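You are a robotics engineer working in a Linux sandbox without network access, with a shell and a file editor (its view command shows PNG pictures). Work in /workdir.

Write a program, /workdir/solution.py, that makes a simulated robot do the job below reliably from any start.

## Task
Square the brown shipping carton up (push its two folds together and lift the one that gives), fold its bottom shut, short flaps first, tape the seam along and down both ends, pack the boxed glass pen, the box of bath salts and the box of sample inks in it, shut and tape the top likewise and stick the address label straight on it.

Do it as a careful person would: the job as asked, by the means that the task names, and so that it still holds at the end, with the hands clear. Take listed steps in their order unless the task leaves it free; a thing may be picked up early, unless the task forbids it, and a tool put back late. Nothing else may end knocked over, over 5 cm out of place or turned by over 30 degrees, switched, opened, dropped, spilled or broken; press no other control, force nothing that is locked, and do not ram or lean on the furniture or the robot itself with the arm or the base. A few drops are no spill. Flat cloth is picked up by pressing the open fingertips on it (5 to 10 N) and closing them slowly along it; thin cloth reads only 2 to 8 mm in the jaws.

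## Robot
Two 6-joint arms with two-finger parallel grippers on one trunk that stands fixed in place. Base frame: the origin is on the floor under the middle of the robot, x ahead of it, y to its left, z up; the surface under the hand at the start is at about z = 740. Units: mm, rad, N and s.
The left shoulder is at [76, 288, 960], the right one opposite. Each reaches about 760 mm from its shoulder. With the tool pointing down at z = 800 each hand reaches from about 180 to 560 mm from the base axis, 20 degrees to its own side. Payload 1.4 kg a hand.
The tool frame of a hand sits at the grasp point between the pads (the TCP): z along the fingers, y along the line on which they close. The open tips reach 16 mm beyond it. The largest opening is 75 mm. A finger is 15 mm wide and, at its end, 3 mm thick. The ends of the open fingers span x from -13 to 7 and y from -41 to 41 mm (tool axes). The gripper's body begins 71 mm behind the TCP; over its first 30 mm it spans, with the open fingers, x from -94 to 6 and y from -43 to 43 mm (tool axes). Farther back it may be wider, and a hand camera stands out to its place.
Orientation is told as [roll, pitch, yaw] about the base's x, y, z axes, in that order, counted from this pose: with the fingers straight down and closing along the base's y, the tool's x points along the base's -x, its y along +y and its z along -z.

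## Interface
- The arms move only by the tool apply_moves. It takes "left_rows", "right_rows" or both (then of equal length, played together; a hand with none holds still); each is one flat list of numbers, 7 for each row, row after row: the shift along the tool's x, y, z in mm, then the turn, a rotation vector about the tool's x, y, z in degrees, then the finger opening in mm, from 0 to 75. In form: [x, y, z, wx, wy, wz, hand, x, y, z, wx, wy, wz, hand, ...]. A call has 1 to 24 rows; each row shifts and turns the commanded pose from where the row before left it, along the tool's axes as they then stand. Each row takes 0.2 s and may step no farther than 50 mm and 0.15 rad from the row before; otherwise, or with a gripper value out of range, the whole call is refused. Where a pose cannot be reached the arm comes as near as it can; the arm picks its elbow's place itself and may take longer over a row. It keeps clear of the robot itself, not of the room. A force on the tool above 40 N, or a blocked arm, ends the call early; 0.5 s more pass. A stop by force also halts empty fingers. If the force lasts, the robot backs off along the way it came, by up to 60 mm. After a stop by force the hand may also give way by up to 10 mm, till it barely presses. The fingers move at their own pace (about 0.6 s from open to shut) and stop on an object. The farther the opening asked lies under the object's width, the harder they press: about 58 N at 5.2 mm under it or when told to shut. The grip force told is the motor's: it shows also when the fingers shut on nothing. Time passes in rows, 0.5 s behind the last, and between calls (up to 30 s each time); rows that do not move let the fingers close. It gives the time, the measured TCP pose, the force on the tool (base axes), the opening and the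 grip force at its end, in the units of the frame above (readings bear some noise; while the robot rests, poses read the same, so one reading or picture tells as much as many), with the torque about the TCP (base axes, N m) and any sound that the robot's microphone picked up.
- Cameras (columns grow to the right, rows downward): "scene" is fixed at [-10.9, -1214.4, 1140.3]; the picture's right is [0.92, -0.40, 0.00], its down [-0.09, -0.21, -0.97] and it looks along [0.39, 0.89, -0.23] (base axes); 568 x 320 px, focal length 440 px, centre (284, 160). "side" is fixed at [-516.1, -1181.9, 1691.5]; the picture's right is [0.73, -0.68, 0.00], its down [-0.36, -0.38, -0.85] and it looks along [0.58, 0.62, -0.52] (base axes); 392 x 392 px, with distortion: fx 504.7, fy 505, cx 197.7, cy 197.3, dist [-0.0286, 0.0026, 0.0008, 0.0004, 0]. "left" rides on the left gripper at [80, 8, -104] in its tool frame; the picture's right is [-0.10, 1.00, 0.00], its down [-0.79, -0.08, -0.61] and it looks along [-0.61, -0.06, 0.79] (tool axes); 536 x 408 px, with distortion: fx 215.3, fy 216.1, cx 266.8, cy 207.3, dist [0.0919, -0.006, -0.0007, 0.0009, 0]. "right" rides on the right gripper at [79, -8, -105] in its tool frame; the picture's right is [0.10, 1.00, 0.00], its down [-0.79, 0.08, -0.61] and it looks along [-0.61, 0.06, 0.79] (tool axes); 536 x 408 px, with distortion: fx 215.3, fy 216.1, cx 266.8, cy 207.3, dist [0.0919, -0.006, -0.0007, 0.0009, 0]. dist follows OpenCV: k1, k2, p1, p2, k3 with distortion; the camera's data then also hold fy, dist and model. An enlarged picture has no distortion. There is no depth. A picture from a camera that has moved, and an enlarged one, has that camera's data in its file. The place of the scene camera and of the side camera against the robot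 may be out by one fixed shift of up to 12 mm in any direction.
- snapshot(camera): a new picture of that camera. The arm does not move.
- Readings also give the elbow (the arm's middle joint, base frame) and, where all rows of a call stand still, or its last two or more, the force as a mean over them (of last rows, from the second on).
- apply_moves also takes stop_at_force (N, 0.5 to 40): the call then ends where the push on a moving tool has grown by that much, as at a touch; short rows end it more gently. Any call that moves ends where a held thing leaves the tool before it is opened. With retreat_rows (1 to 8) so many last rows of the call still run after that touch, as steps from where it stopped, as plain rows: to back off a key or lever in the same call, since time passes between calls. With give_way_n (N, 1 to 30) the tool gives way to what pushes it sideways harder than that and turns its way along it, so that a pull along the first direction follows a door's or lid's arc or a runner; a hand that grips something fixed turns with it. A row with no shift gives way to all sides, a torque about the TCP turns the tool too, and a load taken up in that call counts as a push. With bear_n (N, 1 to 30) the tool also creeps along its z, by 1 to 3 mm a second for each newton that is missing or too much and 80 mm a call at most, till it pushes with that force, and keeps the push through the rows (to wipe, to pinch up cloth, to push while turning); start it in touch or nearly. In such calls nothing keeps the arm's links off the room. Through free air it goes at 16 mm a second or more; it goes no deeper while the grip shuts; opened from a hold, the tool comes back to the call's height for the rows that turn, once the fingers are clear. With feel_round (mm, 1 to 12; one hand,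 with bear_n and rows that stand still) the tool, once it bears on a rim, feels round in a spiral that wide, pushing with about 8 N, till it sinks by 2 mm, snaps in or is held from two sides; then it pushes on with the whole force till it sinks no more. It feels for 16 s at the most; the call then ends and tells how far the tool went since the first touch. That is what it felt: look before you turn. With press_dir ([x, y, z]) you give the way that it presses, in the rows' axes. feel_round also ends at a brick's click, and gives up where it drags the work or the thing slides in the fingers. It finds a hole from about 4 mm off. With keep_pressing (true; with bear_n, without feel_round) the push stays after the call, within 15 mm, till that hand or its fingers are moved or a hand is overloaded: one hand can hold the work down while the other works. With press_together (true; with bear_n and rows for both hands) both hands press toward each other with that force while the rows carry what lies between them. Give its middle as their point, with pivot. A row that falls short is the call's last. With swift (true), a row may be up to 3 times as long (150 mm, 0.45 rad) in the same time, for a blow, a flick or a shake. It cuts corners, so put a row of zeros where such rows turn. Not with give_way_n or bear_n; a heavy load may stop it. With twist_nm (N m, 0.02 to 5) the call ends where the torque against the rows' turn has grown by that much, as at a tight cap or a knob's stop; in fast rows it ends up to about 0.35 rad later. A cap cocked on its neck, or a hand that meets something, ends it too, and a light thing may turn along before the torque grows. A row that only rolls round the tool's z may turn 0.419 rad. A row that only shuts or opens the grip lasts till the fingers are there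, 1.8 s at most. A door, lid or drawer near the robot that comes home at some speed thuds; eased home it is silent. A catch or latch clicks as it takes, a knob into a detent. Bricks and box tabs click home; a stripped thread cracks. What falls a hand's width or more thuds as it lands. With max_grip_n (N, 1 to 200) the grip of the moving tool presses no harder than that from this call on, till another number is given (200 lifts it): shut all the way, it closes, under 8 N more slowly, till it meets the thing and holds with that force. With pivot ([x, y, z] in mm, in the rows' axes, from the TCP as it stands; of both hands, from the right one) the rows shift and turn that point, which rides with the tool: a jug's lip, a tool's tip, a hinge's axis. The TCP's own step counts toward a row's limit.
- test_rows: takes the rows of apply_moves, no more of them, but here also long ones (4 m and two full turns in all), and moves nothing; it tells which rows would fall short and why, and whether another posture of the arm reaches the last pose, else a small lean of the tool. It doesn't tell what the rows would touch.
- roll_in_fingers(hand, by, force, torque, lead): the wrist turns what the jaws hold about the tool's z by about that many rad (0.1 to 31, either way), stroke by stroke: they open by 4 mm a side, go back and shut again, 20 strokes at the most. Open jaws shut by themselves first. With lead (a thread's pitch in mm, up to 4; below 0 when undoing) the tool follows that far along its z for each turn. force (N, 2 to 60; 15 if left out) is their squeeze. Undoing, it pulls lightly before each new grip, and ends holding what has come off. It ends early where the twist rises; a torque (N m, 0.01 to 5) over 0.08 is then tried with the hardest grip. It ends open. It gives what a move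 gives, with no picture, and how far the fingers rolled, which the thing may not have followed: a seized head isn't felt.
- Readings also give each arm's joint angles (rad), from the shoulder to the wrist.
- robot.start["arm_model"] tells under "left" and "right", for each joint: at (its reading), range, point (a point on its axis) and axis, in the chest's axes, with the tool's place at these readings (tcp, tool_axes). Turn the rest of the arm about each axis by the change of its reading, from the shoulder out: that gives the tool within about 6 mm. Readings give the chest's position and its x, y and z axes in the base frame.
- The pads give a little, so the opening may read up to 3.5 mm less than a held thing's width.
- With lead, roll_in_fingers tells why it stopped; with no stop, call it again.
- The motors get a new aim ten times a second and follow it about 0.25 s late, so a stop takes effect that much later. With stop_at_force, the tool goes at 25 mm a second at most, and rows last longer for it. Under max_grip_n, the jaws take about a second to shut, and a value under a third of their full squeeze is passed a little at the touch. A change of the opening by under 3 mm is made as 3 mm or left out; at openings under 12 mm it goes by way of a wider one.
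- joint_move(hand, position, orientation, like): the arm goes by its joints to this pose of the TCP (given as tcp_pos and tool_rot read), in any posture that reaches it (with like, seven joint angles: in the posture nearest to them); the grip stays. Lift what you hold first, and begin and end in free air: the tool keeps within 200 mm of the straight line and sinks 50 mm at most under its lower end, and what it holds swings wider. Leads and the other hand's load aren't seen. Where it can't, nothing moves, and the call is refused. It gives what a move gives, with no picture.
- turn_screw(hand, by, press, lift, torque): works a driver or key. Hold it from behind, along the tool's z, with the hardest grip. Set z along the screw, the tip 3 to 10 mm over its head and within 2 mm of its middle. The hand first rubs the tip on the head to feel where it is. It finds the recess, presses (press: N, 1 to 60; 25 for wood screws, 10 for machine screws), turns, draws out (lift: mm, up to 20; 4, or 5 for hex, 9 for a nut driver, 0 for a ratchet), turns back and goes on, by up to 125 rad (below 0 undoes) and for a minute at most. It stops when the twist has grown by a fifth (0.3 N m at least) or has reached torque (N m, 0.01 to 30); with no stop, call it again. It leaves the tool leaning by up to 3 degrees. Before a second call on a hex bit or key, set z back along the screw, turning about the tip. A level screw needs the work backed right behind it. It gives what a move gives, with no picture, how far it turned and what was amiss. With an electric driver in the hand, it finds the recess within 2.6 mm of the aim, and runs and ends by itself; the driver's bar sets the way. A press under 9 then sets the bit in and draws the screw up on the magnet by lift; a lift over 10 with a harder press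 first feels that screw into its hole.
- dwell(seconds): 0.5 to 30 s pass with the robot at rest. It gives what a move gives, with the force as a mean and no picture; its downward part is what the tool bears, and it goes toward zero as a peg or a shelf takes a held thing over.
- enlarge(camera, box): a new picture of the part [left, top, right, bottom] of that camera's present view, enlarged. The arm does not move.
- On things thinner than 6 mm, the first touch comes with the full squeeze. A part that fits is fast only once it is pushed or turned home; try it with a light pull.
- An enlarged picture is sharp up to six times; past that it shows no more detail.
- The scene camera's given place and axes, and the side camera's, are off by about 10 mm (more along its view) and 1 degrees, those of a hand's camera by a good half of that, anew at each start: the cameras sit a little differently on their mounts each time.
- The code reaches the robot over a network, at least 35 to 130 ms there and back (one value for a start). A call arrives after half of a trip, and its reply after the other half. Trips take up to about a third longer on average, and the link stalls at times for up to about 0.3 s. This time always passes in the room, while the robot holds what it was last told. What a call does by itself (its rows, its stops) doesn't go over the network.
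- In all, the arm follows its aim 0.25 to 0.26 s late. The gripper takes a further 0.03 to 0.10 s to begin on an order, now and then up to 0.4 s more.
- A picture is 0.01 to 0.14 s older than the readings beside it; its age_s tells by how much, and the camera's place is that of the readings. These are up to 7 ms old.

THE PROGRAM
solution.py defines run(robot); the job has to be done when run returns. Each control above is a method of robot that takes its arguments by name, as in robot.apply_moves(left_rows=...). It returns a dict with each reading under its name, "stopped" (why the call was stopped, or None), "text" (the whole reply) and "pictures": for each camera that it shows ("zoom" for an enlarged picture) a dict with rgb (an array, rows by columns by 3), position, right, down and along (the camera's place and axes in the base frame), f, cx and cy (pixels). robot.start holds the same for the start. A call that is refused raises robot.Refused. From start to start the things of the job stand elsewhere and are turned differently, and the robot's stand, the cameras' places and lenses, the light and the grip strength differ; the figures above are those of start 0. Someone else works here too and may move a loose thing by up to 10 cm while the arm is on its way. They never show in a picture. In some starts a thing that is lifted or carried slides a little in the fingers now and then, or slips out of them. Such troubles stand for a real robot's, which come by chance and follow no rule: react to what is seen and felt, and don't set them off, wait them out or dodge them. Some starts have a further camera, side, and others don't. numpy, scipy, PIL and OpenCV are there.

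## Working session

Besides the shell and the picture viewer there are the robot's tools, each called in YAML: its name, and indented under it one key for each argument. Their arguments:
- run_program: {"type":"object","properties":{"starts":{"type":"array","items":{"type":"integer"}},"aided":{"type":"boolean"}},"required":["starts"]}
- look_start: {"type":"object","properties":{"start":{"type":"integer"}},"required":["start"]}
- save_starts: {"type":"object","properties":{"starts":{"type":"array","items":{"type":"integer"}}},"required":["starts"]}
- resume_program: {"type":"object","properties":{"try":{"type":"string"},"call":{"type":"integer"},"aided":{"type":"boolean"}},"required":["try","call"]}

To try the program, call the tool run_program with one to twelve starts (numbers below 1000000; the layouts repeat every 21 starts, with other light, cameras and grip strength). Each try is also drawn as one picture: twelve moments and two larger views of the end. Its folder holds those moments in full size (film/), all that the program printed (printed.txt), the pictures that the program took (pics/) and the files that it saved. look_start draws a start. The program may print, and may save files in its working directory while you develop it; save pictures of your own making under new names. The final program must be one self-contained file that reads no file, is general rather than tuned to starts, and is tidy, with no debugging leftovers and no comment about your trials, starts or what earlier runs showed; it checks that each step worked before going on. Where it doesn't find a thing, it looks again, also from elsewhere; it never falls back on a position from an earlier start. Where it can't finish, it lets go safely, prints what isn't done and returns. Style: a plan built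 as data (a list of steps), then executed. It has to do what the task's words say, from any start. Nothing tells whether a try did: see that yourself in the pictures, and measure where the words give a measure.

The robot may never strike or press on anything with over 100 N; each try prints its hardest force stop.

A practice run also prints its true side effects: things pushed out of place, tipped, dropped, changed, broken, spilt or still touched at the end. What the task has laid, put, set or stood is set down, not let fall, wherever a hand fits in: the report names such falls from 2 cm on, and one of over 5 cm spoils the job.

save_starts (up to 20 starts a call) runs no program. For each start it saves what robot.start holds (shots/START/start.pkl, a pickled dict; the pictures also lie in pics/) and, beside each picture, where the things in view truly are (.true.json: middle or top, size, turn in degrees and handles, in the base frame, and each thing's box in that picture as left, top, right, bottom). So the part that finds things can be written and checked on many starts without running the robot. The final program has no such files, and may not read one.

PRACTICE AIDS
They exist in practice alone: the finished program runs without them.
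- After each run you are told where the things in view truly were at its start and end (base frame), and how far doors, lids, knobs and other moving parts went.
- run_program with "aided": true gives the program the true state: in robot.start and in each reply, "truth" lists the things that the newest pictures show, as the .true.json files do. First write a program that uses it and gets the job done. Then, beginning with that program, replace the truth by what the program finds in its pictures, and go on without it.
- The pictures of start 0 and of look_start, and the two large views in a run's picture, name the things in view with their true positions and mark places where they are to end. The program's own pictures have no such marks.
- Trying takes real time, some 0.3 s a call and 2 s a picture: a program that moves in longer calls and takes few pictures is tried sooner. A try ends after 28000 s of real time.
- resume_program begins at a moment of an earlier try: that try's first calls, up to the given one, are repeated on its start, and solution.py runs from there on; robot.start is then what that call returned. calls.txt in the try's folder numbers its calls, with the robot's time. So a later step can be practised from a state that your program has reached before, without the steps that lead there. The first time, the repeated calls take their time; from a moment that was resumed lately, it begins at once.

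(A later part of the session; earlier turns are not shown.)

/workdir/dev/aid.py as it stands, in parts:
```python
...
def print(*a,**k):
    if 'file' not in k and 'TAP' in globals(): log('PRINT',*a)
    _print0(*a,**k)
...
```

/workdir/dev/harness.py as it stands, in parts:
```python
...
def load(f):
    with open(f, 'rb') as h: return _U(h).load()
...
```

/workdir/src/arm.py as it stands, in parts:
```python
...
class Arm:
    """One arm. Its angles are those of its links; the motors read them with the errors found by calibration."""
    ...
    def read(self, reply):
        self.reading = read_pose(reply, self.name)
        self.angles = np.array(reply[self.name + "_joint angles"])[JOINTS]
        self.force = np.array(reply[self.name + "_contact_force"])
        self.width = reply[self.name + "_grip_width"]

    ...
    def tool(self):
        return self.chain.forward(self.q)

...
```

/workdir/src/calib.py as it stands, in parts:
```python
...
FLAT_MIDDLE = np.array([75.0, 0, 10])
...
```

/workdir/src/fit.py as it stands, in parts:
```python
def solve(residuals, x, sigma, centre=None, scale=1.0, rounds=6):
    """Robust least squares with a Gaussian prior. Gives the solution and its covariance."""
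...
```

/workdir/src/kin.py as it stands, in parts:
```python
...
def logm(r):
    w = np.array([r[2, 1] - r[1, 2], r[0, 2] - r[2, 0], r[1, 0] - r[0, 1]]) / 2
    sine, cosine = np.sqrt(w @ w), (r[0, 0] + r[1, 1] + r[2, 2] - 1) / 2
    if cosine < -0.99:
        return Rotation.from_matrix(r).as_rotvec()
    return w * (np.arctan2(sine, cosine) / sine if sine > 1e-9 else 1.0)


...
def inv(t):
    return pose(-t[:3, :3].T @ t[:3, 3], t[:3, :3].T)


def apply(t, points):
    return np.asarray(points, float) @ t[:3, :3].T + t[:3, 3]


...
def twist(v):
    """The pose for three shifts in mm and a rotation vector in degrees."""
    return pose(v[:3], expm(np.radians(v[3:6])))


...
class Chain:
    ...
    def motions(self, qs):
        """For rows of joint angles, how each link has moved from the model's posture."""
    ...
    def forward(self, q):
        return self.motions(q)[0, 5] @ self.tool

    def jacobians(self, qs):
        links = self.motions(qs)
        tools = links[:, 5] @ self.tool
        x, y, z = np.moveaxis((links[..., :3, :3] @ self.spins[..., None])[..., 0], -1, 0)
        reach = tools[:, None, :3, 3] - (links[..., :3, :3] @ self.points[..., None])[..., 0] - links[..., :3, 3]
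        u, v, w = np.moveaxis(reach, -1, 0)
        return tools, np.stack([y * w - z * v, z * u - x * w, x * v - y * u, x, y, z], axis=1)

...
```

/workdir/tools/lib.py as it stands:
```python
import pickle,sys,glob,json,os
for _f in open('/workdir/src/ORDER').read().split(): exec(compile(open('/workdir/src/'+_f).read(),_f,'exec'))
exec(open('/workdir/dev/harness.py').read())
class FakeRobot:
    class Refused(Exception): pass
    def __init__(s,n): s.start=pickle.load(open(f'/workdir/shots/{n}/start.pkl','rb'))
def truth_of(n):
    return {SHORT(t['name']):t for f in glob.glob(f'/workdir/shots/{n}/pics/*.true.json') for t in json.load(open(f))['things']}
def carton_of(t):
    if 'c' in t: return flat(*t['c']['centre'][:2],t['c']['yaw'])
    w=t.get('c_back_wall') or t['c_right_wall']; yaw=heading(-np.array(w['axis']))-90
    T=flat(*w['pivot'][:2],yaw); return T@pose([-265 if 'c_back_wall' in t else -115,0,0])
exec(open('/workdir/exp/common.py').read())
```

run_program:
  starts: [12,9,0]
  aided: true

```text
start 12: the program ran to its end; ended at 462 s after 262 calls; force stops 0; side effects: none; picture: runs/059_start12/film.png
truly, at the start (base frame, mm): boxed glass pen middle [276.0, 72.0, 756.0], turned 97.0 degrees; brown shipping carton inside top [445.0, -204.0, 818.0], turned -93.0 degrees; box of bath salts middle [398.0, 168.0, 760.0], turned 151.0 degrees; box of sample inks middle [358.0, -44.0, 762.0], turned -83.0 degrees; address label middle [593.0, 19.0, 815.0], turned -90.0 degrees; brown shipping carton front bottom flap middle [400.0, -201.0, 742.0], turned to 0.0 degrees (shut 90.0, open 0.0); brown shipping carton back bottom flap middle [392.0, -351.0, 751.0], turned to 0.0 degrees (shut 90.0, open 0.0); brown shipping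 carton left bottom flap middle [407.0, -162.0, 748.0], turned to 0.0 degrees (shut 90.0, open 0.0); brown shipping carton right bottom flap middle [394.0, -391.0, 744.0], turned to -0.0 degrees (shut 90.0, open 0.0); brown shipping carton left wall middle [496.0, -167.0, 748.0], turned to 2.0 degrees (shut 90.0, open 0.0); brown shipping carton back wall middle [486.0, -356.0, 751.0], turned to 178.0 degrees (shut 90.0, open 0.0); brown shipping carton right wall middle [484.0, -397.0, 744.0], turned to 2.0 degrees (shut 90.0, open 0.0); brown shipping carton front top flap middle [588.0, -212.0, 742.0], turned to 0.0 degrees (shut 90.0, open 0.0); brown shipping carton left top flap middle [586.0, -172.0, 748.0], turned to 0.0 degrees (shut 90.0, open 0.0); brown shipping carton back top flap middle [580.0, -362.0, 751.0], turned to 0.0 degrees (shut 90.0, open 0.0); brown shipping carton right top flap middle [573.0, -401.0, 744.0], turned to -0.0 degrees (shut 90.0, open 0.0)
truly, at the end (base frame, mm): brown shipping carton middle [494.0, -207.0, 742.0], turned -93.0 degrees; boxed glass pen middle [276.0, 72.0, 756.0], turned 97.0 degrees; brown shipping carton inside top [445.0, -204.0, 818.0], turned -93.0 degrees; box of bath salts middle [398.0, 168.0, 760.0], turned 151.0 degrees; box of sample inks middle [358.0, -44.0, 762.0], turned -83.0 degrees; address label middle [593.0, 19.0, 815.0], turned -90.0 degrees; brown shipping carton left wall middle [496.0, -167.0, 748.0], turned to 2.0 degrees (shut 90.0, open 0.0); brown shipping carton left top flap middle [586.0, -172.0, 748.0], turned to 0.0 degrees (shut 90.0, open 0.0); brown shipping carton front top flap middle [588.0, -212.0, 742.0], turned to 0.0 degrees (shut 90.0, open 0.0); brown shipping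 carton left bottom flap middle [407.0, -162.0, 748.0], turned to 0.0 degrees (shut 90.0, open 0.0); label feeder middle [619.0, 18.0, 777.0], turned -90.0 degrees; brown shipping carton front bottom flap middle [400.0, -201.0, 742.0], turned to 0.0 degrees (shut 90.0, open 0.0); brown shipping carton back wall middle [486.0, -356.0, 751.0], turned to 178.0 degrees (shut 90.0, open 0.0); brown shipping carton back top flap middle [580.0, -362.0, 751.0], turned to 0.0 degrees (shut 90.0, open 0.0); brown shipping carton back bottom flap middle [392.0, -351.0, 751.0], turned to 0.0 degrees (shut 90.0, open 0.0); brown shipping carton right bottom flap middle [394.0, -391.0, 744.0], turned to -0.0 degrees (shut 90.0, open 0.0)
truly, parts that move: brown shipping carton front bottom flap turns from 90 (shut) to 0 (open) degrees: 0 at the start, 0 to 0 on the way, 0 at the end; brown shipping carton back bottom flap turns from 90 (shut) to 0 (open) degrees: 0 at the start, 0 to 0 on the way, 0 at the end; brown shipping carton left bottom flap turns from 90 (shut) to 0 (open) degrees: 0 at the start, 0 to 0 on the way, 0 at the end; brown shipping carton right bottom flap turns from 90 (shut) to 0 (open) degrees: -0 at the start, -0 to -0 on the way, -0 at the end; brown shipping carton left wall turns from 90 (shut) to 0 (open) degrees: 2 at the start, 2 to 2 on the way, 2 at the end; brown shipping carton back wall turns from 90 (shut) to 0 (open) degrees: 178 at the start, 178 to 178 on the way, 178 at the end; brown shipping carton right wall turns from 90 (shut) to 0 (open) degrees: 2 at the start, 2 to 2 on the way, 2 at the end; brown shipping carton front top flap turns from 90 (shut) to 0 (open) degrees: 0 at the start, 0 to 0 on the way, 0 at the end
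stopped after step 1

start 9: the program ran to its end; ended at 222 s after 166 calls; force stops 0; side effects: none; picture: runs/059_start9/film.png
truly, at the start (base frame, mm): brown shipping carton middle [539.0, -157.0, 742.0], turned -101.0 degrees; boxed glass pen middle [524.0, 248.0, 756.0], turned -74.0 degrees; brown shipping carton inside top [490.0, -148.0, 818.0], turned -101.0 degrees; box of bath salts middle [692.0, 233.0, 760.0], turned -124.0 degrees; box of sample inks middle [594.0, 64.0, 762.0], turned -59.0 degrees; address label middle [718.0, 73.0, 815.0], turned -112.0 degrees; brown shipping carton left bottom flap middle [458.0, -101.0, 748.0], turned to 0.0 degrees (shut 90.0, open 0.0); brown shipping carton front bottom flap middle [447.0, -139.0, 742.0], turned to 0.0 degrees (shut 90.0, open 0.0); brown shipping carton back bottom flap middle [419.0, -287.0, 751.0], turned to 0.0 degrees (shut 90.0, open 0.0); brown shipping carton right bottom flap middle [416.0, -327.0, 744.0], turned to -0.0 degrees (shut 90.0, open 0.0); brown shipping carton left wall middle [547.0, -117.0, 748.0], turned to 2.0 degrees (shut 90.0, open 0.0); brown shipping carton back wall middle [511.0, -304.0, 751.0], turned to 178.0 degrees (shut 90.0, open 0.0); brown shipping carton right wall middle [504.0, -344.0, 744.0], turned to 2.0 degrees (shut 90.0, open 0.0)
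truly, at the end (base frame, mm): brown shipping carton middle [539.0, -157.0, 742.0], turned -101.0 degrees; boxed glass pen middle [524.0, 248.0, 756.0], turned -74.0 degrees; brown shipping carton inside top [490.0, -148.0, 818.0], turned -101.0 degrees; box of bath salts middle [692.0, 233.0, 760.0], turned -124.0 degrees; box of sample inks middle [594.0, 64.0, 762.0], turned -59.0 degrees; address label middle [718.0, 73.0, 815.0], turned -112.0 degrees; brown shipping carton right bottom flap middle [416.0, -327.0, 744.0], turned to -0.0 degrees (shut 90.0, open 0.0); brown shipping carton back bottom flap middle [419.0, -287.0, 751.0], turned to 0.0 degrees (shut 90.0, open 0.0); brown shipping carton right wall middle [504.0, -344.0, 744.0], turned to 2.0 degrees (shut 90.0, open 0.0); brown shipping carton back wall middle [511.0, -304.0, 751.0], turned to 178.0 degrees (shut 90.0, open 0.0); brown shipping carton left bottom flap middle [458.0, -101.0, 748.0], turned to 0.0 degrees (shut 90.0, open 0.0); brown shipping carton front bottom flap middle [447.0, -139.0, 742.0], turned to 0.0 degrees (shut 90.0, open 0.0); brown shipping carton right top flap middle [592.0, -360.0, 744.0], turned to -0.0 degrees (shut 90.0, open 0.0); brown shipping carton back top flap middle [604.0, -321.0, 751.0], turned to 0.0 degrees (shut 90.0, open 0.0); brown shipping carton left wall middle [547.0, -117.0, 748.0], turned to 2.0 degrees (shut 90.0, open 0.0)
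truly, parts that move: brown shipping carton left bottom flap turns from 90 (shut) to 0 (open) degrees: 0 at the start, 0 to 0 on the way, 0 at the end; brown shipping carton front bottom flap turns from 90 (shut) to 0 (open) degrees: 0 at the start, 0 to 0 on the way, 0 at the end; brown shipping carton back bottom flap turns from 90 (shut) to 0 (open) degrees: 0 at the start, 0 to 0 on the way, 0 at the end; brown shipping carton right bottom flap turns from 90 (shut) to 0 (open) degrees: -0 at the start, -0 to -0 on the way, -0 at the end; brown shipping carton left wall turns from 90 (shut) to 0 (open) degrees: 2 at the start, 2 to 2 on the way, 2 at the end; brown shipping carton back wall turns from 90 (shut) to 0 (open) degrees: 178 at the start, 178 to 178 on the way, 178 at the end; brown shipping carton right wall turns from 90 (shut) to 0 (open) degrees: 2 at the start, 2 to 2 on the way, 2 at the end; brown shipping carton right top flap turns from 90 (shut) to 0 (open) degrees: -0 at the start, -0 to -0 on the way, -0 at the end
stopped after step 1

start 0: the program ran to its end; ended at 273 s after 198 calls; force stops 0; side effects: none; picture: runs/059_start0/film.png
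truly, at the start (base frame, mm): brown shipping carton middle [401.0, -168.0, 742.0], turned -86.0 degrees; boxed glass pen middle [242.0, 63.0, 756.0], turned -83.0 degrees; brown shipping carton inside top [352.0, -172.0, 818.0], turned -86.0 degrees; box of bath salts middle [381.0, 147.0, 760.0], turned -46.0 degrees; box of sample inks middle [416.0, 22.0, 762.0], turned 27.0 degrees; address label middle [534.0, 62.0, 815.0], turned -78.0 degrees; brown shipping carton back bottom flap middle [319.0, -325.0, 751.0], turned to 0.0 degrees (shut 90.0, open 0.0); brown shipping carton back wall middle [413.0, -317.0, 751.0], turned to 178.0 degrees (shut 90.0, open 0.0); brown shipping carton front bottom flap middle [308.0, -175.0, 742.0], turned to 0.0 degrees (shut 90.0, open 0.0); brown shipping carton right bottom flap middle [326.0, -364.0, 744.0], turned to -0.0 degrees (shut 90.0, open 0.0); brown shipping carton left bottom flap middle [308.0, -135.0, 748.0], turned to 0.0 degrees (shut 90.0, open 0.0); brown shipping carton right wall middle [416.0, -357.0, 744.0], turned to 2.0 degrees (shut 90.0, open 0.0); brown shipping carton left wall middle [398.0, -128.0, 748.0], turned to 2.0 degrees (shut 90.0, open 0.0); brown shipping carton back top flap middle [506.0, -310.0, 751.0], turned to 0.0 degrees (shut 90.0, open 0.0); brown shipping carton front top flap middle [495.0, -161.0, 742.0], turned to 0.0 degrees (shut 90.0, open 0.0); brown shipping carton right top flap middle [506.0, -350.0, 744.0], turned to -0.0 degrees (shut 90.0, open 0.0)
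truly, at the end (base frame, mm): boxed glass pen middle [242.0, 63.0, 756.0], turned -83.0 degrees; brown shipping carton inside top [352.0, -172.0, 818.0], turned -86.0 degrees; box of bath salts middle [381.0, 147.0, 760.0], turned -46.0 degrees; box of sample inks middle [416.0, 22.0, 762.0], turned 27.0 degrees; address label middle [534.0, 62.0, 815.0], turned -78.0 degrees; brown shipping carton left bottom flap middle [308.0, -135.0, 748.0], turned to 0.0 degrees (shut 90.0, open 0.0); brown shipping carton front bottom flap middle [308.0, -175.0, 742.0], turned to 0.0 degrees (shut 90.0, open 0.0); brown shipping carton left wall middle [398.0, -128.0, 748.0], turned to 2.0 degrees (shut 90.0, open 0.0); brown shipping carton right bottom flap middle [326.0, -364.0, 744.0], turned to -0.0 degrees (shut 90.0, open 0.0); brown shipping carton back bottom flap middle [319.0, -325.0, 751.0], turned to 0.0 degrees (shut 90.0, open 0.0); brown shipping carton back wall middle [413.0, -317.0, 751.0], turned to 178.0 degrees (shut 90.0, open 0.0); brown shipping carton left top flap middle [488.0, -121.0, 748.0], turned to 0.0 degrees (shut 90.0, open 0.0); brown shipping carton front top flap middle [495.0, -161.0, 742.0], turned to 0.0 degrees (shut 90.0, open 0.0); brown shipping carton right wall middle [416.0, -357.0, 744.0], turned to 2.0 degrees (shut 90.0, open 0.0); brown shipping carton back top flap middle [506.0, -310.0, 751.0], turned to 0.0 degrees (shut 90.0, open 0.0); brown shipping carton right top flap middle [506.0, -350.0, 744.0], turned to -0.0 degrees (shut 90.0, open 0.0)
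truly, parts that move: brown shipping carton back bottom flap turns from 90 (shut) to 0 (open) degrees: 0 at the start, 0 to 0 on the way, 0 at the end; brown shipping carton back wall turns from 90 (shut) to 0 (open) degrees: 178 at the start, 178 to 178 on the way, 178 at the end; brown shipping carton front bottom flap turns from 90 (shut) to 0 (open) degrees: 0 at the start, 0 to 0 on the way, 0 at the end; brown shipping carton right bottom flap turns from 90 (shut) to 0 (open) degrees: -0 at the start, -0 to -0 on the way, -0 at the end; brown shipping carton left bottom flap turns from 90 (shut) to 0 (open) degrees: 0 at the start, 0 to 0 on the way, 0 at the end; brown shipping carton right wall turns from 90 (shut) to 0 (open) degrees: 2 at the start, 2 to 2 on the way, 2 at the end; brown shipping carton left wall turns from 90 (shut) to 0 (open) degrees: 2 at the start, 2 to 2 on the way, 2 at the end; brown shipping carton back top flap turns from 90 (shut) to 0 (open) degrees: 0 at the start, 0 to 0 on the way, 0 at the end
stopped after step 1
```

```bash
cd /workdir && cat > /tmp/cal13.py <<'EOF'
exec(open('/workdir/tools/lib.py').read())
np.set_printoptions(precision=1,suppress=True,linewidth=200)
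for n in (12,9,0):
    rows=load(f'runs/059_start{n}/calrows.pkl'); arm=Arm('left',FakeRobot(n).start); m=arm.motors
    def res(x,r,w=1):
        T=m.forward(r[1]+np.radians(x[:6]))@twist(np.r_[x[9:15]]); return np.r_[r[2][:3,3]-T[:3,3]-x[6:9],w*np.degrees(logm(r[2][:3,:3]@T[:3,:3].T))]
    x,_=solve(lambda x:np.concatenate([res(x,r,4) for r in rows]),np.zeros(15),np.r_[[4]*6,30,30,30,1,1,1,.5,.5,.5],scale=1.5,rounds=20)
    E=np.array([res(x,r) for r in rows]); print(n,len(rows),x,'median',np.median(np.linalg.norm(E[:,:3],axis=1)).round(1))
    for r,e in sorted(zip(rows,E),key=lambda z:-np.linalg.norm(z[1][:3]))[:(14 if n==12 else 7)]:
        cam=inv(r[6])@r[2]@arm.mount
        print(' ',r[0],np.degrees(r[1]).round(0),r[3][:3,3].round(0),'cam',cam[:3,3].round(0),e)
EOF
python3 /tmp/cal13.py
```

```text
12 55 [-0.4 -0.7  0.8  5.1 -0.3  0.4 22.4 -0.8 -4.8  0.5  0.   0.5  0.2  0.2 -0. ] median 2.8
  253 [ 23.  67.  33.  56.  27. 102.] [519. -74. 981.] cam [-200.    5.  349.] [-21.3  -3.4  -1.7   0.1   0.6  -0.1]
  226 [ 29.  59.  47.  44.  43. -21.] [496. -70. 887.] cam [-274.  -44.  155.] [-12.9  -0.4   1.7   0.2   0.5  -0. ]
  220 [ 66.  56.  32.  71. 114.  -1.] [ 335. -147.  946.] cam [-154. -219.  271.] [ 5.1  7.8 -8.9  1.7  1.6 -0.1]
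  255 [46. 63. 37. 50. 70. 70.] [ 411. -197.  902.] cam [ -52. -163.  250.] [-10.3  -0.4  -1.6   0.1   0.7  -0.7]
  228 [  30.   40.   53.   50.   66. -107.] [ 559.  -26. 1018.] cam [-298.   92.  335.] [-10.2   0.4   1.6  -0.   -0.4   0.6]
  218 [ 79.  40.  46.  69. 130. -12.] [ 265. -141. 1040.] cam [-165. -275.  359.] [ 9.9  1.6 -0.9  0.1  0.7 -0.2]
  240 [ 81. -13. 136.   6. 131. -79.] [ 254.    2. 1018.] cam [-309. -252.  340.] [ 7.2  2.5 -6.3 -0.3 -0.1 -1. ]
  224 [26. 47. 34. 81. 49. 15.] [ 425.  -12. 1041.] cam [-289. -146.  366.] [-8.4 -3.4 -0.6  0.1  0.7 -0.6]
  153 [ 80.  29.  88.  27. 136. -32.] [ 273. -135.  971.] cam [-181. -260.  283.] [ 7.6  2.9  1.9  0.1  0.6 -0.7]
  214 [47. 22. 74. 52. 79. 35.] [ 332.  -81. 1025.] cam [-202. -246.  342.] [ 7.3  1.2  1.8  0.1  0.3 -0.5]
  196 [ 41. -16. 125.  22.  63.  61.] [ 247.   -4. 1041.] cam [-258. -353.  341.] [-4.5 -5.3  0.8  0.1 -0.3  0.5]
  192 [ 22.  12. 109.  18.  37.  87.] [ 375.    1. 1039.] cam [-273. -178.  381.] [ 6.2  2.5 -1.6 -0.6  0.1 -0.5]
  257 [ 65.  38.  55.  55. 104.  69.] [ 289. -199.  997.] cam [ -34. -308.  307.] [-0.8 -3.4  5.9 -1.3 -0.9  0.2]
  188 [30. 35. 85. 30. 51. -1.] [419. -33. 911.] cam [-295. -132.  199.] [ 5.7  0.3  2.2 -0.1  0.5 -0.5]
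9 38 [ -0.5  -0.4   0.2  -4.7  -2.8   0.8 -15.3   4.3   0.3   0.5  -0.3   0.2   0.    0.1   0.1] median 3.0
  157 [27. 57. 36. 72. 54. 41.] [457. -37. 952.] cam [-152. -175.  306.] [14.1 -2.7 -1.9  0.1  1.2 -0.1]
  58 [  68.   56.   74.    7.  140. -113.] [ 418. -181.  893.] cam [   3. -184.  261.] [ 1.   7.9 -7.6 -1.1 -1.  -1.1]
  163 [24. 76. 34. 49. 38. 92.] [524. -80. 866.] cam [-124.  -73.  252.] [10.  -2.6 -0.2  0.   0.5 -0.2]
  159 [34. 41. 43. 81. 75. 21.] [ 406.    1. 1015.] cam [-175. -250.  352.] [ 9.1 -0.6 -3.  -0.   0.4 -0.9]
  152 [ 43.  59.  29.  63.  92. -99.] [543. -77. 964.] cam [-159.   -4.  329.] [ 7.  -1.5 -2.3 -0.3  0.   0.2]
  78 [ 27.  46.  87.  10.  52. 100.] [483. -67. 881.] cam [-110. -151.  264.] [ 5.6  0.7  2.6 -0.   1.1 -0.3]
  154 [  63.   65.   31.   60.  115. -115.] [ 436. -193.  923.] cam [ 28. -92. 314.] [ 5.3  1.3 -2.4 -0.1  0.3 -0.1]
0 55 [ 0.5 -0.6  0.4  4.7 -0.2 -5.7 24.6 -0.7 -6.7 -0.6  0.2  0.7 -0.1  0.3  0.1] median 3.8
  139 [ 27.  49.  41.  76.  57. -88.] [499.  20. 962.] cam [-288.  170.  260.] [-15.5   2.1  -1.8  -0.2   0.    1. ]
  194 [38. 68. 37. 61. 43. 45.] [ 387. -135.  883.] cam [-136.  -43.  230.] [-12.    5.   -0.    0.4   0.2   0.6]
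  137 [  43.   65.   36.   56.   61. -112.] [ 482. -159.  870.] cam [-69. 176. 189.] [-8.4  6.  -1.4  0.4  0.4  0.2]
  133 [ 54.  55.  32.  65.  85. -87.] [ 427. -162.  971.] cam [-88.  90. 312.] [-7.   5.6 -2.1  0.   0.3  0.6]
  182 [ 56.   4. 132.  -7.  85. 100.] [257. -99. 951.] cam [-127. -218.  262.] [ 9.1  0.3  0.1 -0.   0.5  0.3]
  91 [ 40. -15. 127.  29.  68.  26.] [246.  38. 986.] cam [-329. -193.  271.] [ 7.8 -0.  -0.2 -0.1  0.2 -0.5]
  97 [ 33. -17. 156. -20.  50. 110.] [241.  15. 991.] cam [-264. -202.  310.] [ 7.6 -0.4 -0.8 -0.2  0.2 -0.3]
```

```bash
cd /workdir && grep -n "def jacobians" -A14 src/kin.py && grep -n "def solve" -A26 src/fit.py && cat > /tmp/cal14.py <<'EOF'
exec(open('/workdir/tools/lib.py').read())
np.set_printoptions(precision=2,suppress=True,linewidth=200)
for n in (12,9,0):
    rows=load(f'runs/059_start{n}/calrows.pkl'); arm=Arm('left',FakeRobot(n).start); m=arm.motors
    Js=[m.jacobians(r[1])[1][0] for r in rows]
    def res(x,k,w=1):
        r=rows[k]; W=np.r_[1,1,1,[np.exp(x[16])*300]*3]; J=Js[k]*W[:,None]; lam=np.exp(x[15])*50
        dq=J.T@np.linalg.solve(J@J.T+lam**2*np.eye(6),np.r_[x[6:9],0,0,0])
        T=m.forward(r[1]+np.radians(x[:6])+dq)@twist(np.r_[x[9:15]]); return np.r_[r[2][:3,3]-T[:3,3]-x[17:20],w*np.degrees(logm(r[2][:3,:3]@T[:3,:3].T))]
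    x,_=solve(lambda x:np.concatenate([res(x,k,4) for k in range(len(rows))]),np.r_[np.zeros(6),10,np.zeros(13)],np.r_[[4]*6,30,30,30,1,1,1,.5,.5,.5,2,2,3,3,3],np.zeros(20),scale=1.5,rounds=25)
    E=np.array([res(x,k) for k in range(len(rows))]); print(n,len(rows),x[:9],'lam',np.exp(x[15])*50,'rho',np.exp(x[16])*300,x[17:],'median',np.median(np.linalg.norm(E[:,:3],axis=1)).round(1))
    for r,e in sorted(zip(rows,E),key=lambda z:-np.linalg.norm(z[1][:3]))[:5]:
        print(' ',r[0],np.degrees(r[1]).round(0),r[3][:3,3].round(0),e)
EOF
python3 /tmp/cal14.py
```

```text
212:    def jacobians(self, qs):
213-        links = self.motions(qs)
214-        tools = links[:, 5] @ self.tool
215-        x, y, z = np.moveaxis((links[..., :3, :3] @ self.spins[..., None])[..., 0], -1, 0)
216-        reach = tools[:, None, :3, 3] - (links[..., :3, :3] @ self.points[..., None])[..., 0] - links[..., :3, 3]
217-        u, v, w = np.moveaxis(reach, -1, 0)
218-        return tools, np.stack([y * w - z * v, z * u - x * w, x * v - y * u, x, y, z], axis=1)
219-
220-    def inverse(self, goals):
221-        """The joint angles for many poses, and how far they keep from their limits (below 0: out of reach)."""
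222-        p, s = self.points, self.spins
223-        motion = np.reshape(goals, (-1, 4, 4)) @ inv(self.tool)
224-        wrist = p[5] + s[5] * np.dot(p[4] - p[5], s[5])
225-        place = motion[:, :3, :3] @ wrist + motion[:, :3, 3] - p[0]
226-        swing = angle_about(s[0], wrist - p[0], place)
1:def solve(residuals, x, sigma, centre=None, scale=1.0, rounds=6):
2-    """Robust least squares with a Gaussian prior. Gives the solution and its covariance."""
3-    x, sigma = np.array(x, float), np.asarray(sigma, float)
4-    centre = np.zeros(len(x)) if centre is None else np.asarray(centre, float)
5-    steps = np.diag(np.minimum(sigma, 1.0) * 1e-3)
6-    for _ in range(rounds):
7-        r = residuals(x)
8-        jac = np.column_stack([(residuals(x + s) - r) / s.max() for s in steps])
9-        step = np.zeros(len(x))
10-        for _ in range(5):
11-            weight = 1 / (1 + ((r + jac @ step) / scale) ** 2) / scale ** 2 / 4
12-            normal = jac.T @ (jac * weight[:, None]) + np.diag(sigma ** -2.0)
13-            step = -np.linalg.solve(normal, jac.T @ (weight * r) + (x - centre) / sigma ** 2)
14-        x += step
15-        if np.abs(step).max() < 0.02:
16-            break
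17-    return x, np.linalg.inv(normal)
18-
19-
20-def along(segments, spacing):
21-    """Evenly spread places on line segments, as segment numbers and fractions."""
22-    counts = np.maximum(2, np.linalg.norm(segments[:, 1] - segments[:, 0], axis=1) / spacing).astype(int)
23-    return np.repeat(np.arange(len(segments)), counts), np.concatenate([(np.arange(n) + 0.5) / n for n in counts])
24-
25-
26-class Edges:
27-    """Where the edges of a model are found in a picture.
12 55 [-0.44 -0.88  1.    5.17 -0.25  0.26 22.72 -2.88 -3.92] lam 25.282671902168392 rho 1367.2472769901162 [ 0.23  0.14 -0.57] median 2.6
  220 [ 66.  56.  32.  71. 114.  -1.] [ 335. -147.  946.] [ 5.85  5.64 -8.18  1.72  1.53 -0.06]
  253 [ 23.  67.  33.  56.  27. 102.] [519. -74. 981.] [-9.45 -5.5   0.61  0.09  0.71 -0.16]
  240 [ 81. -13. 136.   6. 131. -79.] [ 254.    2. 1018.] [ 7.77  2.65 -6.14 -0.35 -0.27 -0.99]
  218 [ 79.  40.  46.  69. 130. -12.] [ 265. -141. 1040.] [ 9.62  2.24 -1.31 -0.02  0.63 -0.16]
  226 [ 29.  59.  47.  44.  43. -21.] [496. -70. 887.] [-8.27 -1.93  2.16  0.24  0.61 -0.09]
9 38 [ -0.53  -0.36   0.2   -4.72  -2.72   0.7  -15.13   4.48   0.4 ] lam 18.651730876167647 rho 423.2879544691219 [-0.4  -0.06  0.03] median 2.9
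  157 [27. 57. 36. 72. 54. 41.] [457. -37. 952.] [14.81 -3.41 -1.3  -0.    1.24  0.09]
  163 [24. 76. 34. 49. 38. 92.] [524. -80. 866.] [11.1  -3.54 -0.02 -0.09  0.52  0.05]
  58 [  68.   56.   74.    7.  140. -113.] [ 418. -181.  893.] [ 1.19  7.85 -7.56 -1.06 -1.05 -1.16]
  159 [34. 41. 43. 81. 75. 21.] [ 406.    1. 1015.] [ 9.27 -0.9  -2.61 -0.08  0.42 -0.86]
  152 [ 43.  59.  29.  63.  92. -99.] [543. -77. 964.] [ 7.01 -1.36 -2.37 -0.46 -0.17  0.2 ]
0 55 [ 0.48 -0.9   0.91  4.7  -0.14 -5.85 27.13 -4.65 -4.24] lam 39.18116911982783 rho 932.262616726172 [-0.02  1.31 -1.2 ] median 3.4
  182 [ 56.   4. 132.  -7.  85. 100.] [257. -99. 951.] [ 8.58  0.02 -0.57 -0.    0.41  0.27]
  139 [ 27.  49.  41.  76.  57. -88.] [499.  20. 962.] [-8.25  0.5   1.22 -0.21  0.18  1.01]
  99 [ 33.  11. 158. -47.  45.  97.] [245.   3. 912.] [ 7.84 -0.38 -1.95 -0.14 -0.11 -0.76]
  97 [ 33. -17. 156. -20.  50. 110.] [241.  15. 991.] [ 7.82 -0.08 -0.89 -0.09  0.18 -0.41]
  91 [ 40. -15. 127.  29.  68.  26.] [246.  38. 986.] [ 7.61  0.86  0.04 -0.06  0.17 -0.47]
```

```bash
cd /workdir && cat > /tmp/cal15.py <<'EOF'
exec(open('/workdir/tools/lib.py').read())
import itertools
np.set_printoptions(precision=2,suppress=True,linewidth=200)
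for n in (12,9,0):
    rows=load(f'runs/059_start{n}/calrows.pkl'); arm=Arm('left',FakeRobot(n).start); m=arm.motors
    def res(x,r):
        T=m.forward(r[1]+np.radians(x[:6]))@twist(np.r_[0,0,0,x[6:9]]); return np.r_[r[2][:3,3]-T[:3,3],np.degrees(logm(r[2][:3,:3]@T[:3,:3].T))]
    x,_=solve(lambda x:np.concatenate([res(x,r)[3:] for r in rows]),np.zeros(9),np.r_[4,.01,.01,8,8,8,.5,.5,.5],scale=.3,rounds=20)
    E=np.array([res(x,r) for r in rows]); keep=np.linalg.norm(E[:,3:],axis=1)<1.3; E=E[keep]; rows=[r for r,k in zip(rows,keep) if k]
    F={}
    Q=np.array([r[1] for r in rows]); T=np.array([r[3] for r in rows]); L=m.motions(Q)
    for j in range(6): F[f'J{j+1}']=np.degrees(Q[:,j]); F[f'c{j+1}']=np.cos(Q[:,j]); F[f's{j+1}']=np.sin(Q[:,j])
    for i,a in enumerate('xyz'):
        F['p'+a]=T[:,i,3]; F['w'+a]=(L[:,3,:3,:3]@m.points[3]+L[:,3,:3,3])[:,i]; F['e'+a]=(L[:,2,:3,:3]@m.points[2]+L[:,2,:3,3])[:,i]
        F['err'+a]=np.array([m.forward(r[1]+np.radians(x[:6]))[i,3]-r[3][i,3] for r in rows])
        for k,b in enumerate('xyz'): F[f'T{b}.{a}']=T[:,i,k]
    print(n,x[:6],'mean',E[:,:3].mean(0),'sd',E.std(0))
    for i in range(3):
        out=[]
        for k in (1,2):
            best=min(((np.std(E[:,i]-A@w),c,w) for c in itertools.combinations(F,k) for A in [np.column_stack([np.ones(len(E))]+[F[f] for f in c])] for w in [np.linalg.lstsq(A,E[:,i],rcond=None)[0]]),key=lambda b:b[0])
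            out.append(f'{best[0]:.1f} {best[1]} {best[2]}')
        print('  ','xyz'[i],*out,sep=' | ')
    if n==12:
        for r,e in sorted(zip(rows,E),key=lambda z:z[1][0])[::3]: print('    ',np.degrees(r[1]).round(0),r[3][:3,3].round(0),r[3][:3,2].round(1),e.round(1))
EOF
python3 /tmp/cal15.py
```

```text
12 [-0.29  0.    0.    5.22 -0.23  0.46] mean [20.47  1.13 -4.04] sd [5.21 1.99 2.3  0.18 0.33 0.38]
   | x | 4.0 ('wx',) [29.19 -0.03] | 3.7 ('s3', 'wx') [21.45  9.42 -0.03]
   | y | 1.5 ('J5',) [-1.92  0.04] | 1.4 ('s3', 'J5') [-4.51  3.46  0.04]
   | z | 1.7 ('ex',) [-7.39  0.02] | 1.4 ('wy', 'ey') [ 5.23  0.03 -0.05]
     [ 23.  67.  33.  56.  27. 102.] [519. -74. 981.] [-0.2 -0.9 -0.4] [-0.  -3.8 -3.5  0.   0.6 -0.1]
     [46. 63. 37. 50. 70. 70.] [ 411. -197.  902.] [ 0.1 -0.6 -0.8] [10.9 -0.1 -4.2  0.1  0.7 -0.7]
     [18. 48. 66. 56. 29. 44.] [443.   5. 964.] [-0.2 -0.9 -0.5] [16.7 -0.8 -2.4 -0.1  0.7 -0.2]
     [ 39.  16. 106.  14.  62.  74.] [344. -84. 983.] [ 0.2 -0.8 -0.6] [18.   0.5 -4.6 -0.1 -0.4  0.5]
     [  38.   57.   65.   13.   53. -102.] [ 533. -151.  867.] [ 0.1 -0.8 -0.6] [19.1  2.7 -1.5  0.1  0.1  0.2]
     [  40.   40.   89.   -0.   69. -112.] [ 519. -118.  922.] [ 0.3 -0.8 -0.6] [19.4  1.5 -2.  -0.1 -0.2  0.5]
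     [ 66.  20.  84.  28.  98. 114.] [ 271. -218. 1056.] [ 0.4 -0.6 -0.7] [20.1  1.4 -6.   0.2 -0.1  0.2]
     [ 31.  30. 144. -65.  44. 109.] [320. -32. 912.] [ 0.2 -1.  -0.2] [20.4  0.  -1.6 -0.3 -0.2  0.4]
     [ 53.  34. 103.  -7.  80.  93.] [ 335. -189.  894.] [ 0.3 -0.7 -0.6] [20.6  1.8 -3.5  0.1 -0.1  0.2]
     [ 69.  22. 115. -17. 110.  99.] [ 265. -205.  943.] [ 0.6 -0.6 -0.5] [20.9  2.2 -6.3 -0.  -0.2  0. ]
     [ 57.  22. 131. -36.  86. 114.] [ 293. -148.  920.] [ 0.4 -0.8 -0.5] [21.2  2.4 -4.6  0.  -0.  -0. ]
     [ 34.  34. 130. -53.  56. -98.] [460. -33. 885.] [ 0.3 -0.9 -0.3] [21.9 -0.2 -0.2  0.   0.1  0.1]
     [ 67.  49.  96. -25. 121. -96.] [ 402. -184.  877.] [ 0.8 -0.5 -0.4] [22.4  1.9 -3.2 -0.  -0.2 -0.2]
     [ 59.  -1. 107.  28. 103. -69.] [ 344.  -20. 1050.] [ 0.6 -0.5 -0.7] [22.9  1.3 -6.1 -0.   0.2 -0.2]
     [ 73.  19.  76.  57. 117. -27.] [ 270.  -77. 1046.] [ 0.6 -0.3 -0.8] [23.3  3.1 -6.8  0.2 -0.  -0.1]
     [  54.   -3.  149.  -34.   94. -110.] [349.  -9. 983.] [ 0.6 -0.7 -0.4] [23.8  1.8 -4.5 -0.1  0.2 -0. ]
     [30. 35. 85. 30. 51. -1.] [419. -33. 911.] [ 0.  -0.7 -0.7] [25.4  1.2 -1.6 -0.1  0.5 -0.4]
     [ 80.  29.  88.  27. 136. -32.] [ 273. -135.  971.] [ 0.8 -0.3 -0.6] [30.4  5.6 -2.2  0.1  0.6 -0.7]
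9 [-0.51 -0.   -0.   -4.82 -2.74  0.71] mean [-15.1    5.06   1.44] sd [4.21 1.54 1.6  0.15 0.37 0.25]
   | x | 3.2 ('c2',) [ -3.37 -14.86] | 2.7 ('s3', 'px') [-21.23  -9.58   0.04]
   | y | 0.9 ('J1',) [1.65 0.07] | 0.8 ('wx', 'wy') [ 7.59 -0.01 -0.01]
   | z | 1.3 ('erry',) [3.21 0.16] | 1.0 ('s3', 'erry') [-0.21  4.94  0.21]
0 [ 0.62  0.    0.    4.55 -0.15 -5.65] mean [23.8   1.15 -5.78] sd [4.79 2.03 2.15 0.2  0.27 0.44]
   | x | 2.7 ('px',) [41.33 -0.05] | 2.5 ('wx', 'Ty.z') [34.73 -0.04 -4.6 ]
   | y | 1.3 ('wy',) [ 2.02 -0.02] | 1.2 ('c2', 's5') [ 3.96 -9.05  5.71]
   | z | 1.6 ('ex',) [-8.58  0.02] | 1.2 ('px', 'wz') [ 4.69  0.02 -0.01]
```

```bash
cd /workdir && cat > /tmp/cal16.py <<'EOF'
exec(open('/workdir/tools/lib.py').read())
np.set_printoptions(precision=2,suppress=True,linewidth=200)
for n in (12,9,0):
  rows=load(f'runs/059_start{n}/calrows.pkl'); arm=Arm('left',FakeRobot(n).start); m=arm.motors
  Q=np.array([r[1] for r in rows]); TR=np.array([r[2] for r in rows]); mid=np.array([apply(r[6],FLAT_MIDDLE) for r in rows]); loc=np.array([apply(inv(t),p) for t,p in zip(TR,mid)])
  for mode in ('const','read','true'):
    def res(x,w=1):
        q=Q+np.radians(x[:6]); dq=0*q
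        if mode!='const':
            for _ in range(1 if mode=='read' else 6):
                W=np.r_[1,1,1,[np.exp(x[16])*1000]*3]; J=m.jacobians(q+dq)[1]*W[:,None]; lam=np.exp(x[15])*40
                new=(J.swapaxes(1,2)@np.linalg.solve(J@J.swapaxes(1,2)+lam**2*np.eye(6),np.tile(np.r_[x[6:9],0,0,0],(len(q),1))[...,None]))[...,0]
                dq=new if mode=='read' else .4*dq+.6*new
        T=m.motions(q+dq)[:,5]@m.tool@twist(x[9:15])
        p=(T[:,:3,:3]@loc[...,None])[...,0]+T[:,:3,3]+(x[6:9] if mode=='const' else x[17:20])
        return np.hstack([mid-p,w*np.degrees(Rotation.from_matrix(TR[:,:3,:3]@T[:,:3,:3].swapaxes(1,2)).as_rotvec())])
    x,_=solve(lambda x:res(x,2).ravel(),np.r_[np.zeros(6),10,np.zeros(13)],np.r_[[4]*6,30,30,30,1,1,1,.5,.5,.5,2,2,3,3,3],np.zeros(20),scale=.7,rounds=25)
    E=res(x); d=np.linalg.norm(E[:,:3],axis=1); print(n,mode,x[:9],'lam',(np.exp(x[15])*40).round(),'rho',(np.exp(x[16])*1000).round(),x[17:],'pct',np.percentile(d,[50,80,95,100]).round(1))
    if n==12 and mode!='const':
      for k in np.argsort(-d)[:4]: print('   ',np.degrees(Q[k]).round(0),E[k])
EOF
python3 /tmp/cal16.py
```

```text
12 const [-0.54 -0.47  0.72  5.04 -0.48  0.3  22.21 -1.35 -3.06] lam 40.0 rho 1000.0 [0. 0. 0.] pct [ 2.6  4.5 16.2 25.4]
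12 read [-0.84 -0.53  0.97  4.91 -0.7   0.16 21.3  -5.04 -0.74] lam 30.0 rho 4608.0 [ 0.18  0.77 -1.03] pct [ 2.4  3.6 12.1 17.9]
    [ 66.  56.  32.  71. 114.  -1.] [ -0.09   9.62 -15.11   1.68   1.31  -0.27]
    [ 65.  38.  55.  55. 104.  69.] [ 2.33 -8.67 12.28 -1.4  -1.23  0.1 ]
    [ 23.  67.  33.  56.  27. 102.] [-13.44  -4.64  -0.94   0.41   0.56  -0.28]
    [46. 63. 37. 50. 70. 70.] [-9.16 -6.35 -1.13  0.22  0.45 -0.8 ]
12 true [-0.71 -0.75  1.09  4.98 -0.6   0.23 23.73 -4.7  -2.69] lam 49.0 rho 1332.0 [ 0.31  1.22 -0.48] pct [ 2.2  3.7 11.7 17.2]
    [ 66.  56.  32.  71. 114.  -1.] [ -0.17   8.24 -15.08   1.73   1.39  -0.22]
    [ 65.  38.  55.  55. 104.  69.] [ 2.3  -9.65 12.43 -1.37 -1.19  0.13]
    [ 23.  67.  33.  56.  27. 102.] [-11.99  -3.8   -0.49   0.4    0.6   -0.39]
    [46. 63. 37. 50. 70. 70.] [-7.69 -8.22 -0.76  0.25  0.54 -0.81]
9 const [ -0.79  -0.58   0.18  -4.43  -2.99   0.64 -16.47   3.31  -1.17] lam 40.0 rho 1000.0 [0. 0. 0.] pct [ 2.   4.   8.7 11.2]
9 read [ -0.87  -0.55   0.13  -4.43  -3.01   0.64 -18.67   2.57  -1.  ] lam 54.0 rho 690.0 [-0.09  0.73 -0.49] pct [2.2 4.1 6.5 8.8]
9 true [ -0.73  -0.7    0.4   -4.56  -2.9    0.72 -17.27   3.44  -0.62] lam 53.0 rho 740.0 [ 0.04  0.67 -0.61] pct [2.3 4.2 6.7 8.8]
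0 const [ 0.38 -0.21  0.27  4.59 -0.34 -5.77 24.23 -0.36 -4.77] lam 40.0 rho 1000.0 [0. 0. 0.] pct [ 2.6  4.4 10.1 13.7]
0 read [ 0.17 -0.31  0.44  4.59 -0.53 -5.91 25.45 -4.21 -2.7 ] lam 38.0 rho 1652.0 [-0.23  0.75 -1.45] pct [1.9 3.7 4.9 6.5]
0 true [ 0.28 -0.88  1.03  4.45 -0.41 -5.81 27.39 -4.38 -6.73] lam 51.0 rho 1894.0 [0.55 0.85 0.31] pct [2.  3.3 5.2 7.4]
```

```bash
cd /workdir && cat > /tmp/cal17.py <<'EOF'
exec(open('/workdir/tools/lib.py').read())
np.set_printoptions(precision=2,suppress=True,linewidth=200)
D={}
for n in (12,9,0):
  rows=load(f'runs/059_start{n}/calrows.pkl'); arm=Arm('left',FakeRobot(n).start); m=arm.motors
  Q=np.array([r[1] for r in rows]); TR=np.array([r[2] for r in rows]); mid=np.array([apply(r[6],FLAT_MIDDLE) for r in rows]); loc=np.array([apply(inv(t),p) for t,p in zip(TR,mid)])
  def res(x,w=1):
        T=m.motions(Q+np.radians(x[:6]))[:,5]@m.tool@twist(x[9:15])
        p=(T[:,:3,:3]@loc[...,None])[...,0]+T[:,:3,3]+x[6:9]
        return np.hstack([mid-p,w*np.degrees(Rotation.from_matrix(TR[:,:3,:3]@T[:,:3,:3].swapaxes(1,2)).as_rotvec())])
  x,_=solve(lambda x:res(x,2).ravel(),np.r_[np.zeros(6),10,np.zeros(8)],np.r_[[4]*6,30,30,30,1,1,1,.5,.5,.5],np.zeros(15),scale=.7,rounds=25)
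  E=res(x); J=m.jacobians(Q)[1]; dq=np.degrees(np.linalg.solve(J,np.tile(np.r_[x[6:9],0,0,0],(len(Q),1))[...,None])[...,0])
  print(n,x[6:9]); s=np.abs(dq).max(axis=1)
  for k in list(np.argsort(-s)[:12])+[k for k in np.argsort(-s)[12:] if np.linalg.norm(E[k,:3])>5.5]: print('  ',rows[k][0],np.degrees(Q[k]).round(0),dq[k].round(0),E[k].round(1))
EOF
python3 /tmp/cal17.py | sed 's/\. / /g; s/  */ /g'; for n in 220 257; do sed -n "$((n-1))p" runs/059_start12/trace.txt | cut -c1-120; done
```

```text
12 [22.21 -1.35 -3.06]
 253 [ 23 67 33 56 27 102.] [ -1 15 -29 15 -0 -2.] [-25.1 -3.3 -2.5 0.3 0.6 -0.1]
 224 [26 47 34 81 49 15.] [ -1 12 -21 10 -0 -1.] [-16.6 -3.1 -2.9 0.2 0.6 -0.6]
 255 [46 63 37 50 70 70.] [ -2 9 -17 9 -1 -1.] [-14.5 -1.3 -2.8 0.2 0.5 -0.7]
 226 [ 29 59 47 44 43 -21.] [ -1 8 -15 8 -1 -1.] [-15.8 0.1 -0 0.3 0.5 -0.1]
 222 [45 44 39 69 79 12.] [ -2 8 -13 5 -1 -2.] [-5.2 0.2 -3.9 -0 0.4 -0.5]
 251 [18 48 66 56 29 44.] [ -1 6 -11 6 -0 -1.] [-8.5 -0.8 -1.5 0.2 0.6 -0.3]
 228 [ 30 40 53 50 66 -107.] [ -1 7 -11 4 -1 -1.] [-6.4 0.1 0.2 0.1 -0.4 0.6]
 249 [36 48 61 36 52 97.] [ -1 6 -10 5 -1 -1.] [-3.1 0.5 -0.4 -0 0.3 -0.1]
 220 [ 66 56 32 71 114 -1.] [ -2 5 -10 3 -1 -2.] [ -1.2 13.5 -17.4 1.7 1.5 -0.2]
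 262 [ 38 57 65 13 53 -102.] [-1 5 -9 5 -1 -1.] [-3 2.1 0.3 0.3 0.1 0.2]
 247 [ 26 52 77 3 33 108.] [-1 5 -9 5 -1 -1.] [-2.9 0.2 2.3 0 0.2 -0 ]
 232 [ 60 56 51 34 101 -75.] [-2 4 -7 3 -1 -2.] [-0.6 1.6 0.6 -0.2 -0.2 0 ]
 257 [ 65 38 55 55 104 69.] [-2 3 -4 1 -1 -2.] [ 2.7 -7.8 11.3 -1.4 -1.1 0.2]
 218 [ 79 40 46 69 130 -12.] [-3 1 -0 -3 -1 -3.] [ 5.2 2 -3 -0 0.6 -0.3]
9 [-16.47 3.31 -1.17]
 152 [ 43 59 29 63 92 -99.] [ 1 -12 23 -11 0 1.] [ 7.9 -3.9 -1.9 -0.3 0 0.2]
 163 [24 76 34 49 38 92.] [ 0 -10 21 -11 0 1.] [ 7.8 -3.1 -2 0.2 0.6 -0.2]
 157 [27 57 36 72 54 41.] [ 1 -9 18 -9 0 1.] [ 9.7 -2.5 -5.1 0.3 1.3 -0.1]
 154 [ 63 65 31 60 115 -115.] [ 1 -7 14 -6 1 1.] [ 4.1 -0.1 -2.9 -0.1 0.2 -0.1]
 100 [ 66 51 30 78 116 36.] [ 2 -6 12 -5 1 2.] [ 0.1 0.8 -2 0 -0.1 0 ]
 159 [34 41 43 81 75 21.] [ 1 -7 12 -6 0 1.] [ 4.8 -2.7 -4.6 0.1 0.4 -0.9]
 150 [ 42 62 50 40 75 -96.] [ 1 -5 10 -5 0 1.] [ 3.5 0.6 -0.3 0.5 0.2 0.2]
 98 [ 52 55 49 50 102 112.] [ 1 -5 9 -4 1 1.] [ 3.1 1.9 -2.1 0.1 -0.8 0.3]
 78 [ 27 46 87 10 52 100.] [ 1 -3 6 -3 0 1.] [ 1.6 0.1 0.7 0.1 1.1 -0.3]
 148 [ 38 29 72 47 84 -76.] [ 1 -4 6 -2 1 1.] [ 0.1 -1.2 -0 0.1 0.6 0 ]
 80 [44 48 80 14 83 95.] [ 1 -3 6 -3 1 1.] [-2.7 -0.1 1 -0 -0.5 -0 ]
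 56 [ 57 46 68 38 115 -97.] [ 1 -3 5 -2 1 1.] [ 2.9 2.2 1.4 -0.1 0.1 0.2]
0 [24.23 -0.36 -4.77]
 194 [38 68 37 61 43 45.] [ -2 12 -23 12 -0 -2.] [-12.5 5.7 -0.2 0.4 0.2 0.5]
 137 [ 43 65 36 56 61 -112.] [ -2 11 -20 10 -1 -2.] [-9 6.3 -1.3 0.5 0.3 0.2]
 139 [ 27 49 41 76 57 -88.] [ -1 10 -17 8 -0 -1.] [-11.9 0.3 -1.3 -0.1 -0 1 ]
 133 [ 54 55 32 65 85 -87.] [ -2 9 -15 7 -1 -2.] [-7.5 5.9 -1.4 0.1 0.2 0.6]
 188 [19 47 59 76 30 61.] [ -1 8 -12 6 0 -2.] [-5 -1.2 -0.3 0.2 -0.3 0.2]
 190 [39 49 53 59 53 94.] [ -2 7 -12 6 -1 -2.] [-6.3 0.3 1 0.4 0 -0.1]
 192 [ 56 59 42 58 83 104.] [ -2 6 -11 5 -1 -2.] [-3.8 0.8 1 -0.1 -0 -0.2]
 141 [ 39 53 60 36 58 -78.] [ -2 6 -10 5 -1 -2.] [-2.6 2.6 0 0.3 -0.1 0.4]
 109 [ 15 43 92 30 16 103.] [-1 6 -9 6 -0 -3.] [-1 -1.4 2.8 0.3 -0.2 0.5]
 135 [ 67 61 33 59 114 -110.] [-2 5 -8 2 -1 -2.] [-0.1 4 -1.5 0 -0.4 0.2]
 111 [37 44 79 25 46 90.] [-2 5 -8 4 -1 -2.] [-2.1 0.1 2.5 0.1 -0.4 0.1]
 143 [ 32 35 79 32 52 -111.] [-2 5 -8 3 -1 -2.] [-2.4 0.2 -0.7 0.3 -0.4 0.9]
 89 [ 37 -8 106 53 62 40.] [-3 4 -3 -0 -1 -3.] [ 1.3 -4.8 -3.4 -0.1 -0.3 -0.7]
 182 [ 56 4 132 -7 85 100.] [-4 3 -3 -1 -3 -2.] [ 6.9 0.7 -1.5 -0.1 0.5 0.3]
219 405s +0.8 <lambda>>_survey_then>travel | l [ 343 -117  932] e[ 0.3 -1.1 -3.3] 0.3d L0.0 F[-4 11 -4] w75 
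256 451s +0.9 <lambda>>_survey_then>travel | l [ 298 -176  976] e[-1.   2.4  1. ] 0.5d L0.0 F[  4 -11   4] w75 
```

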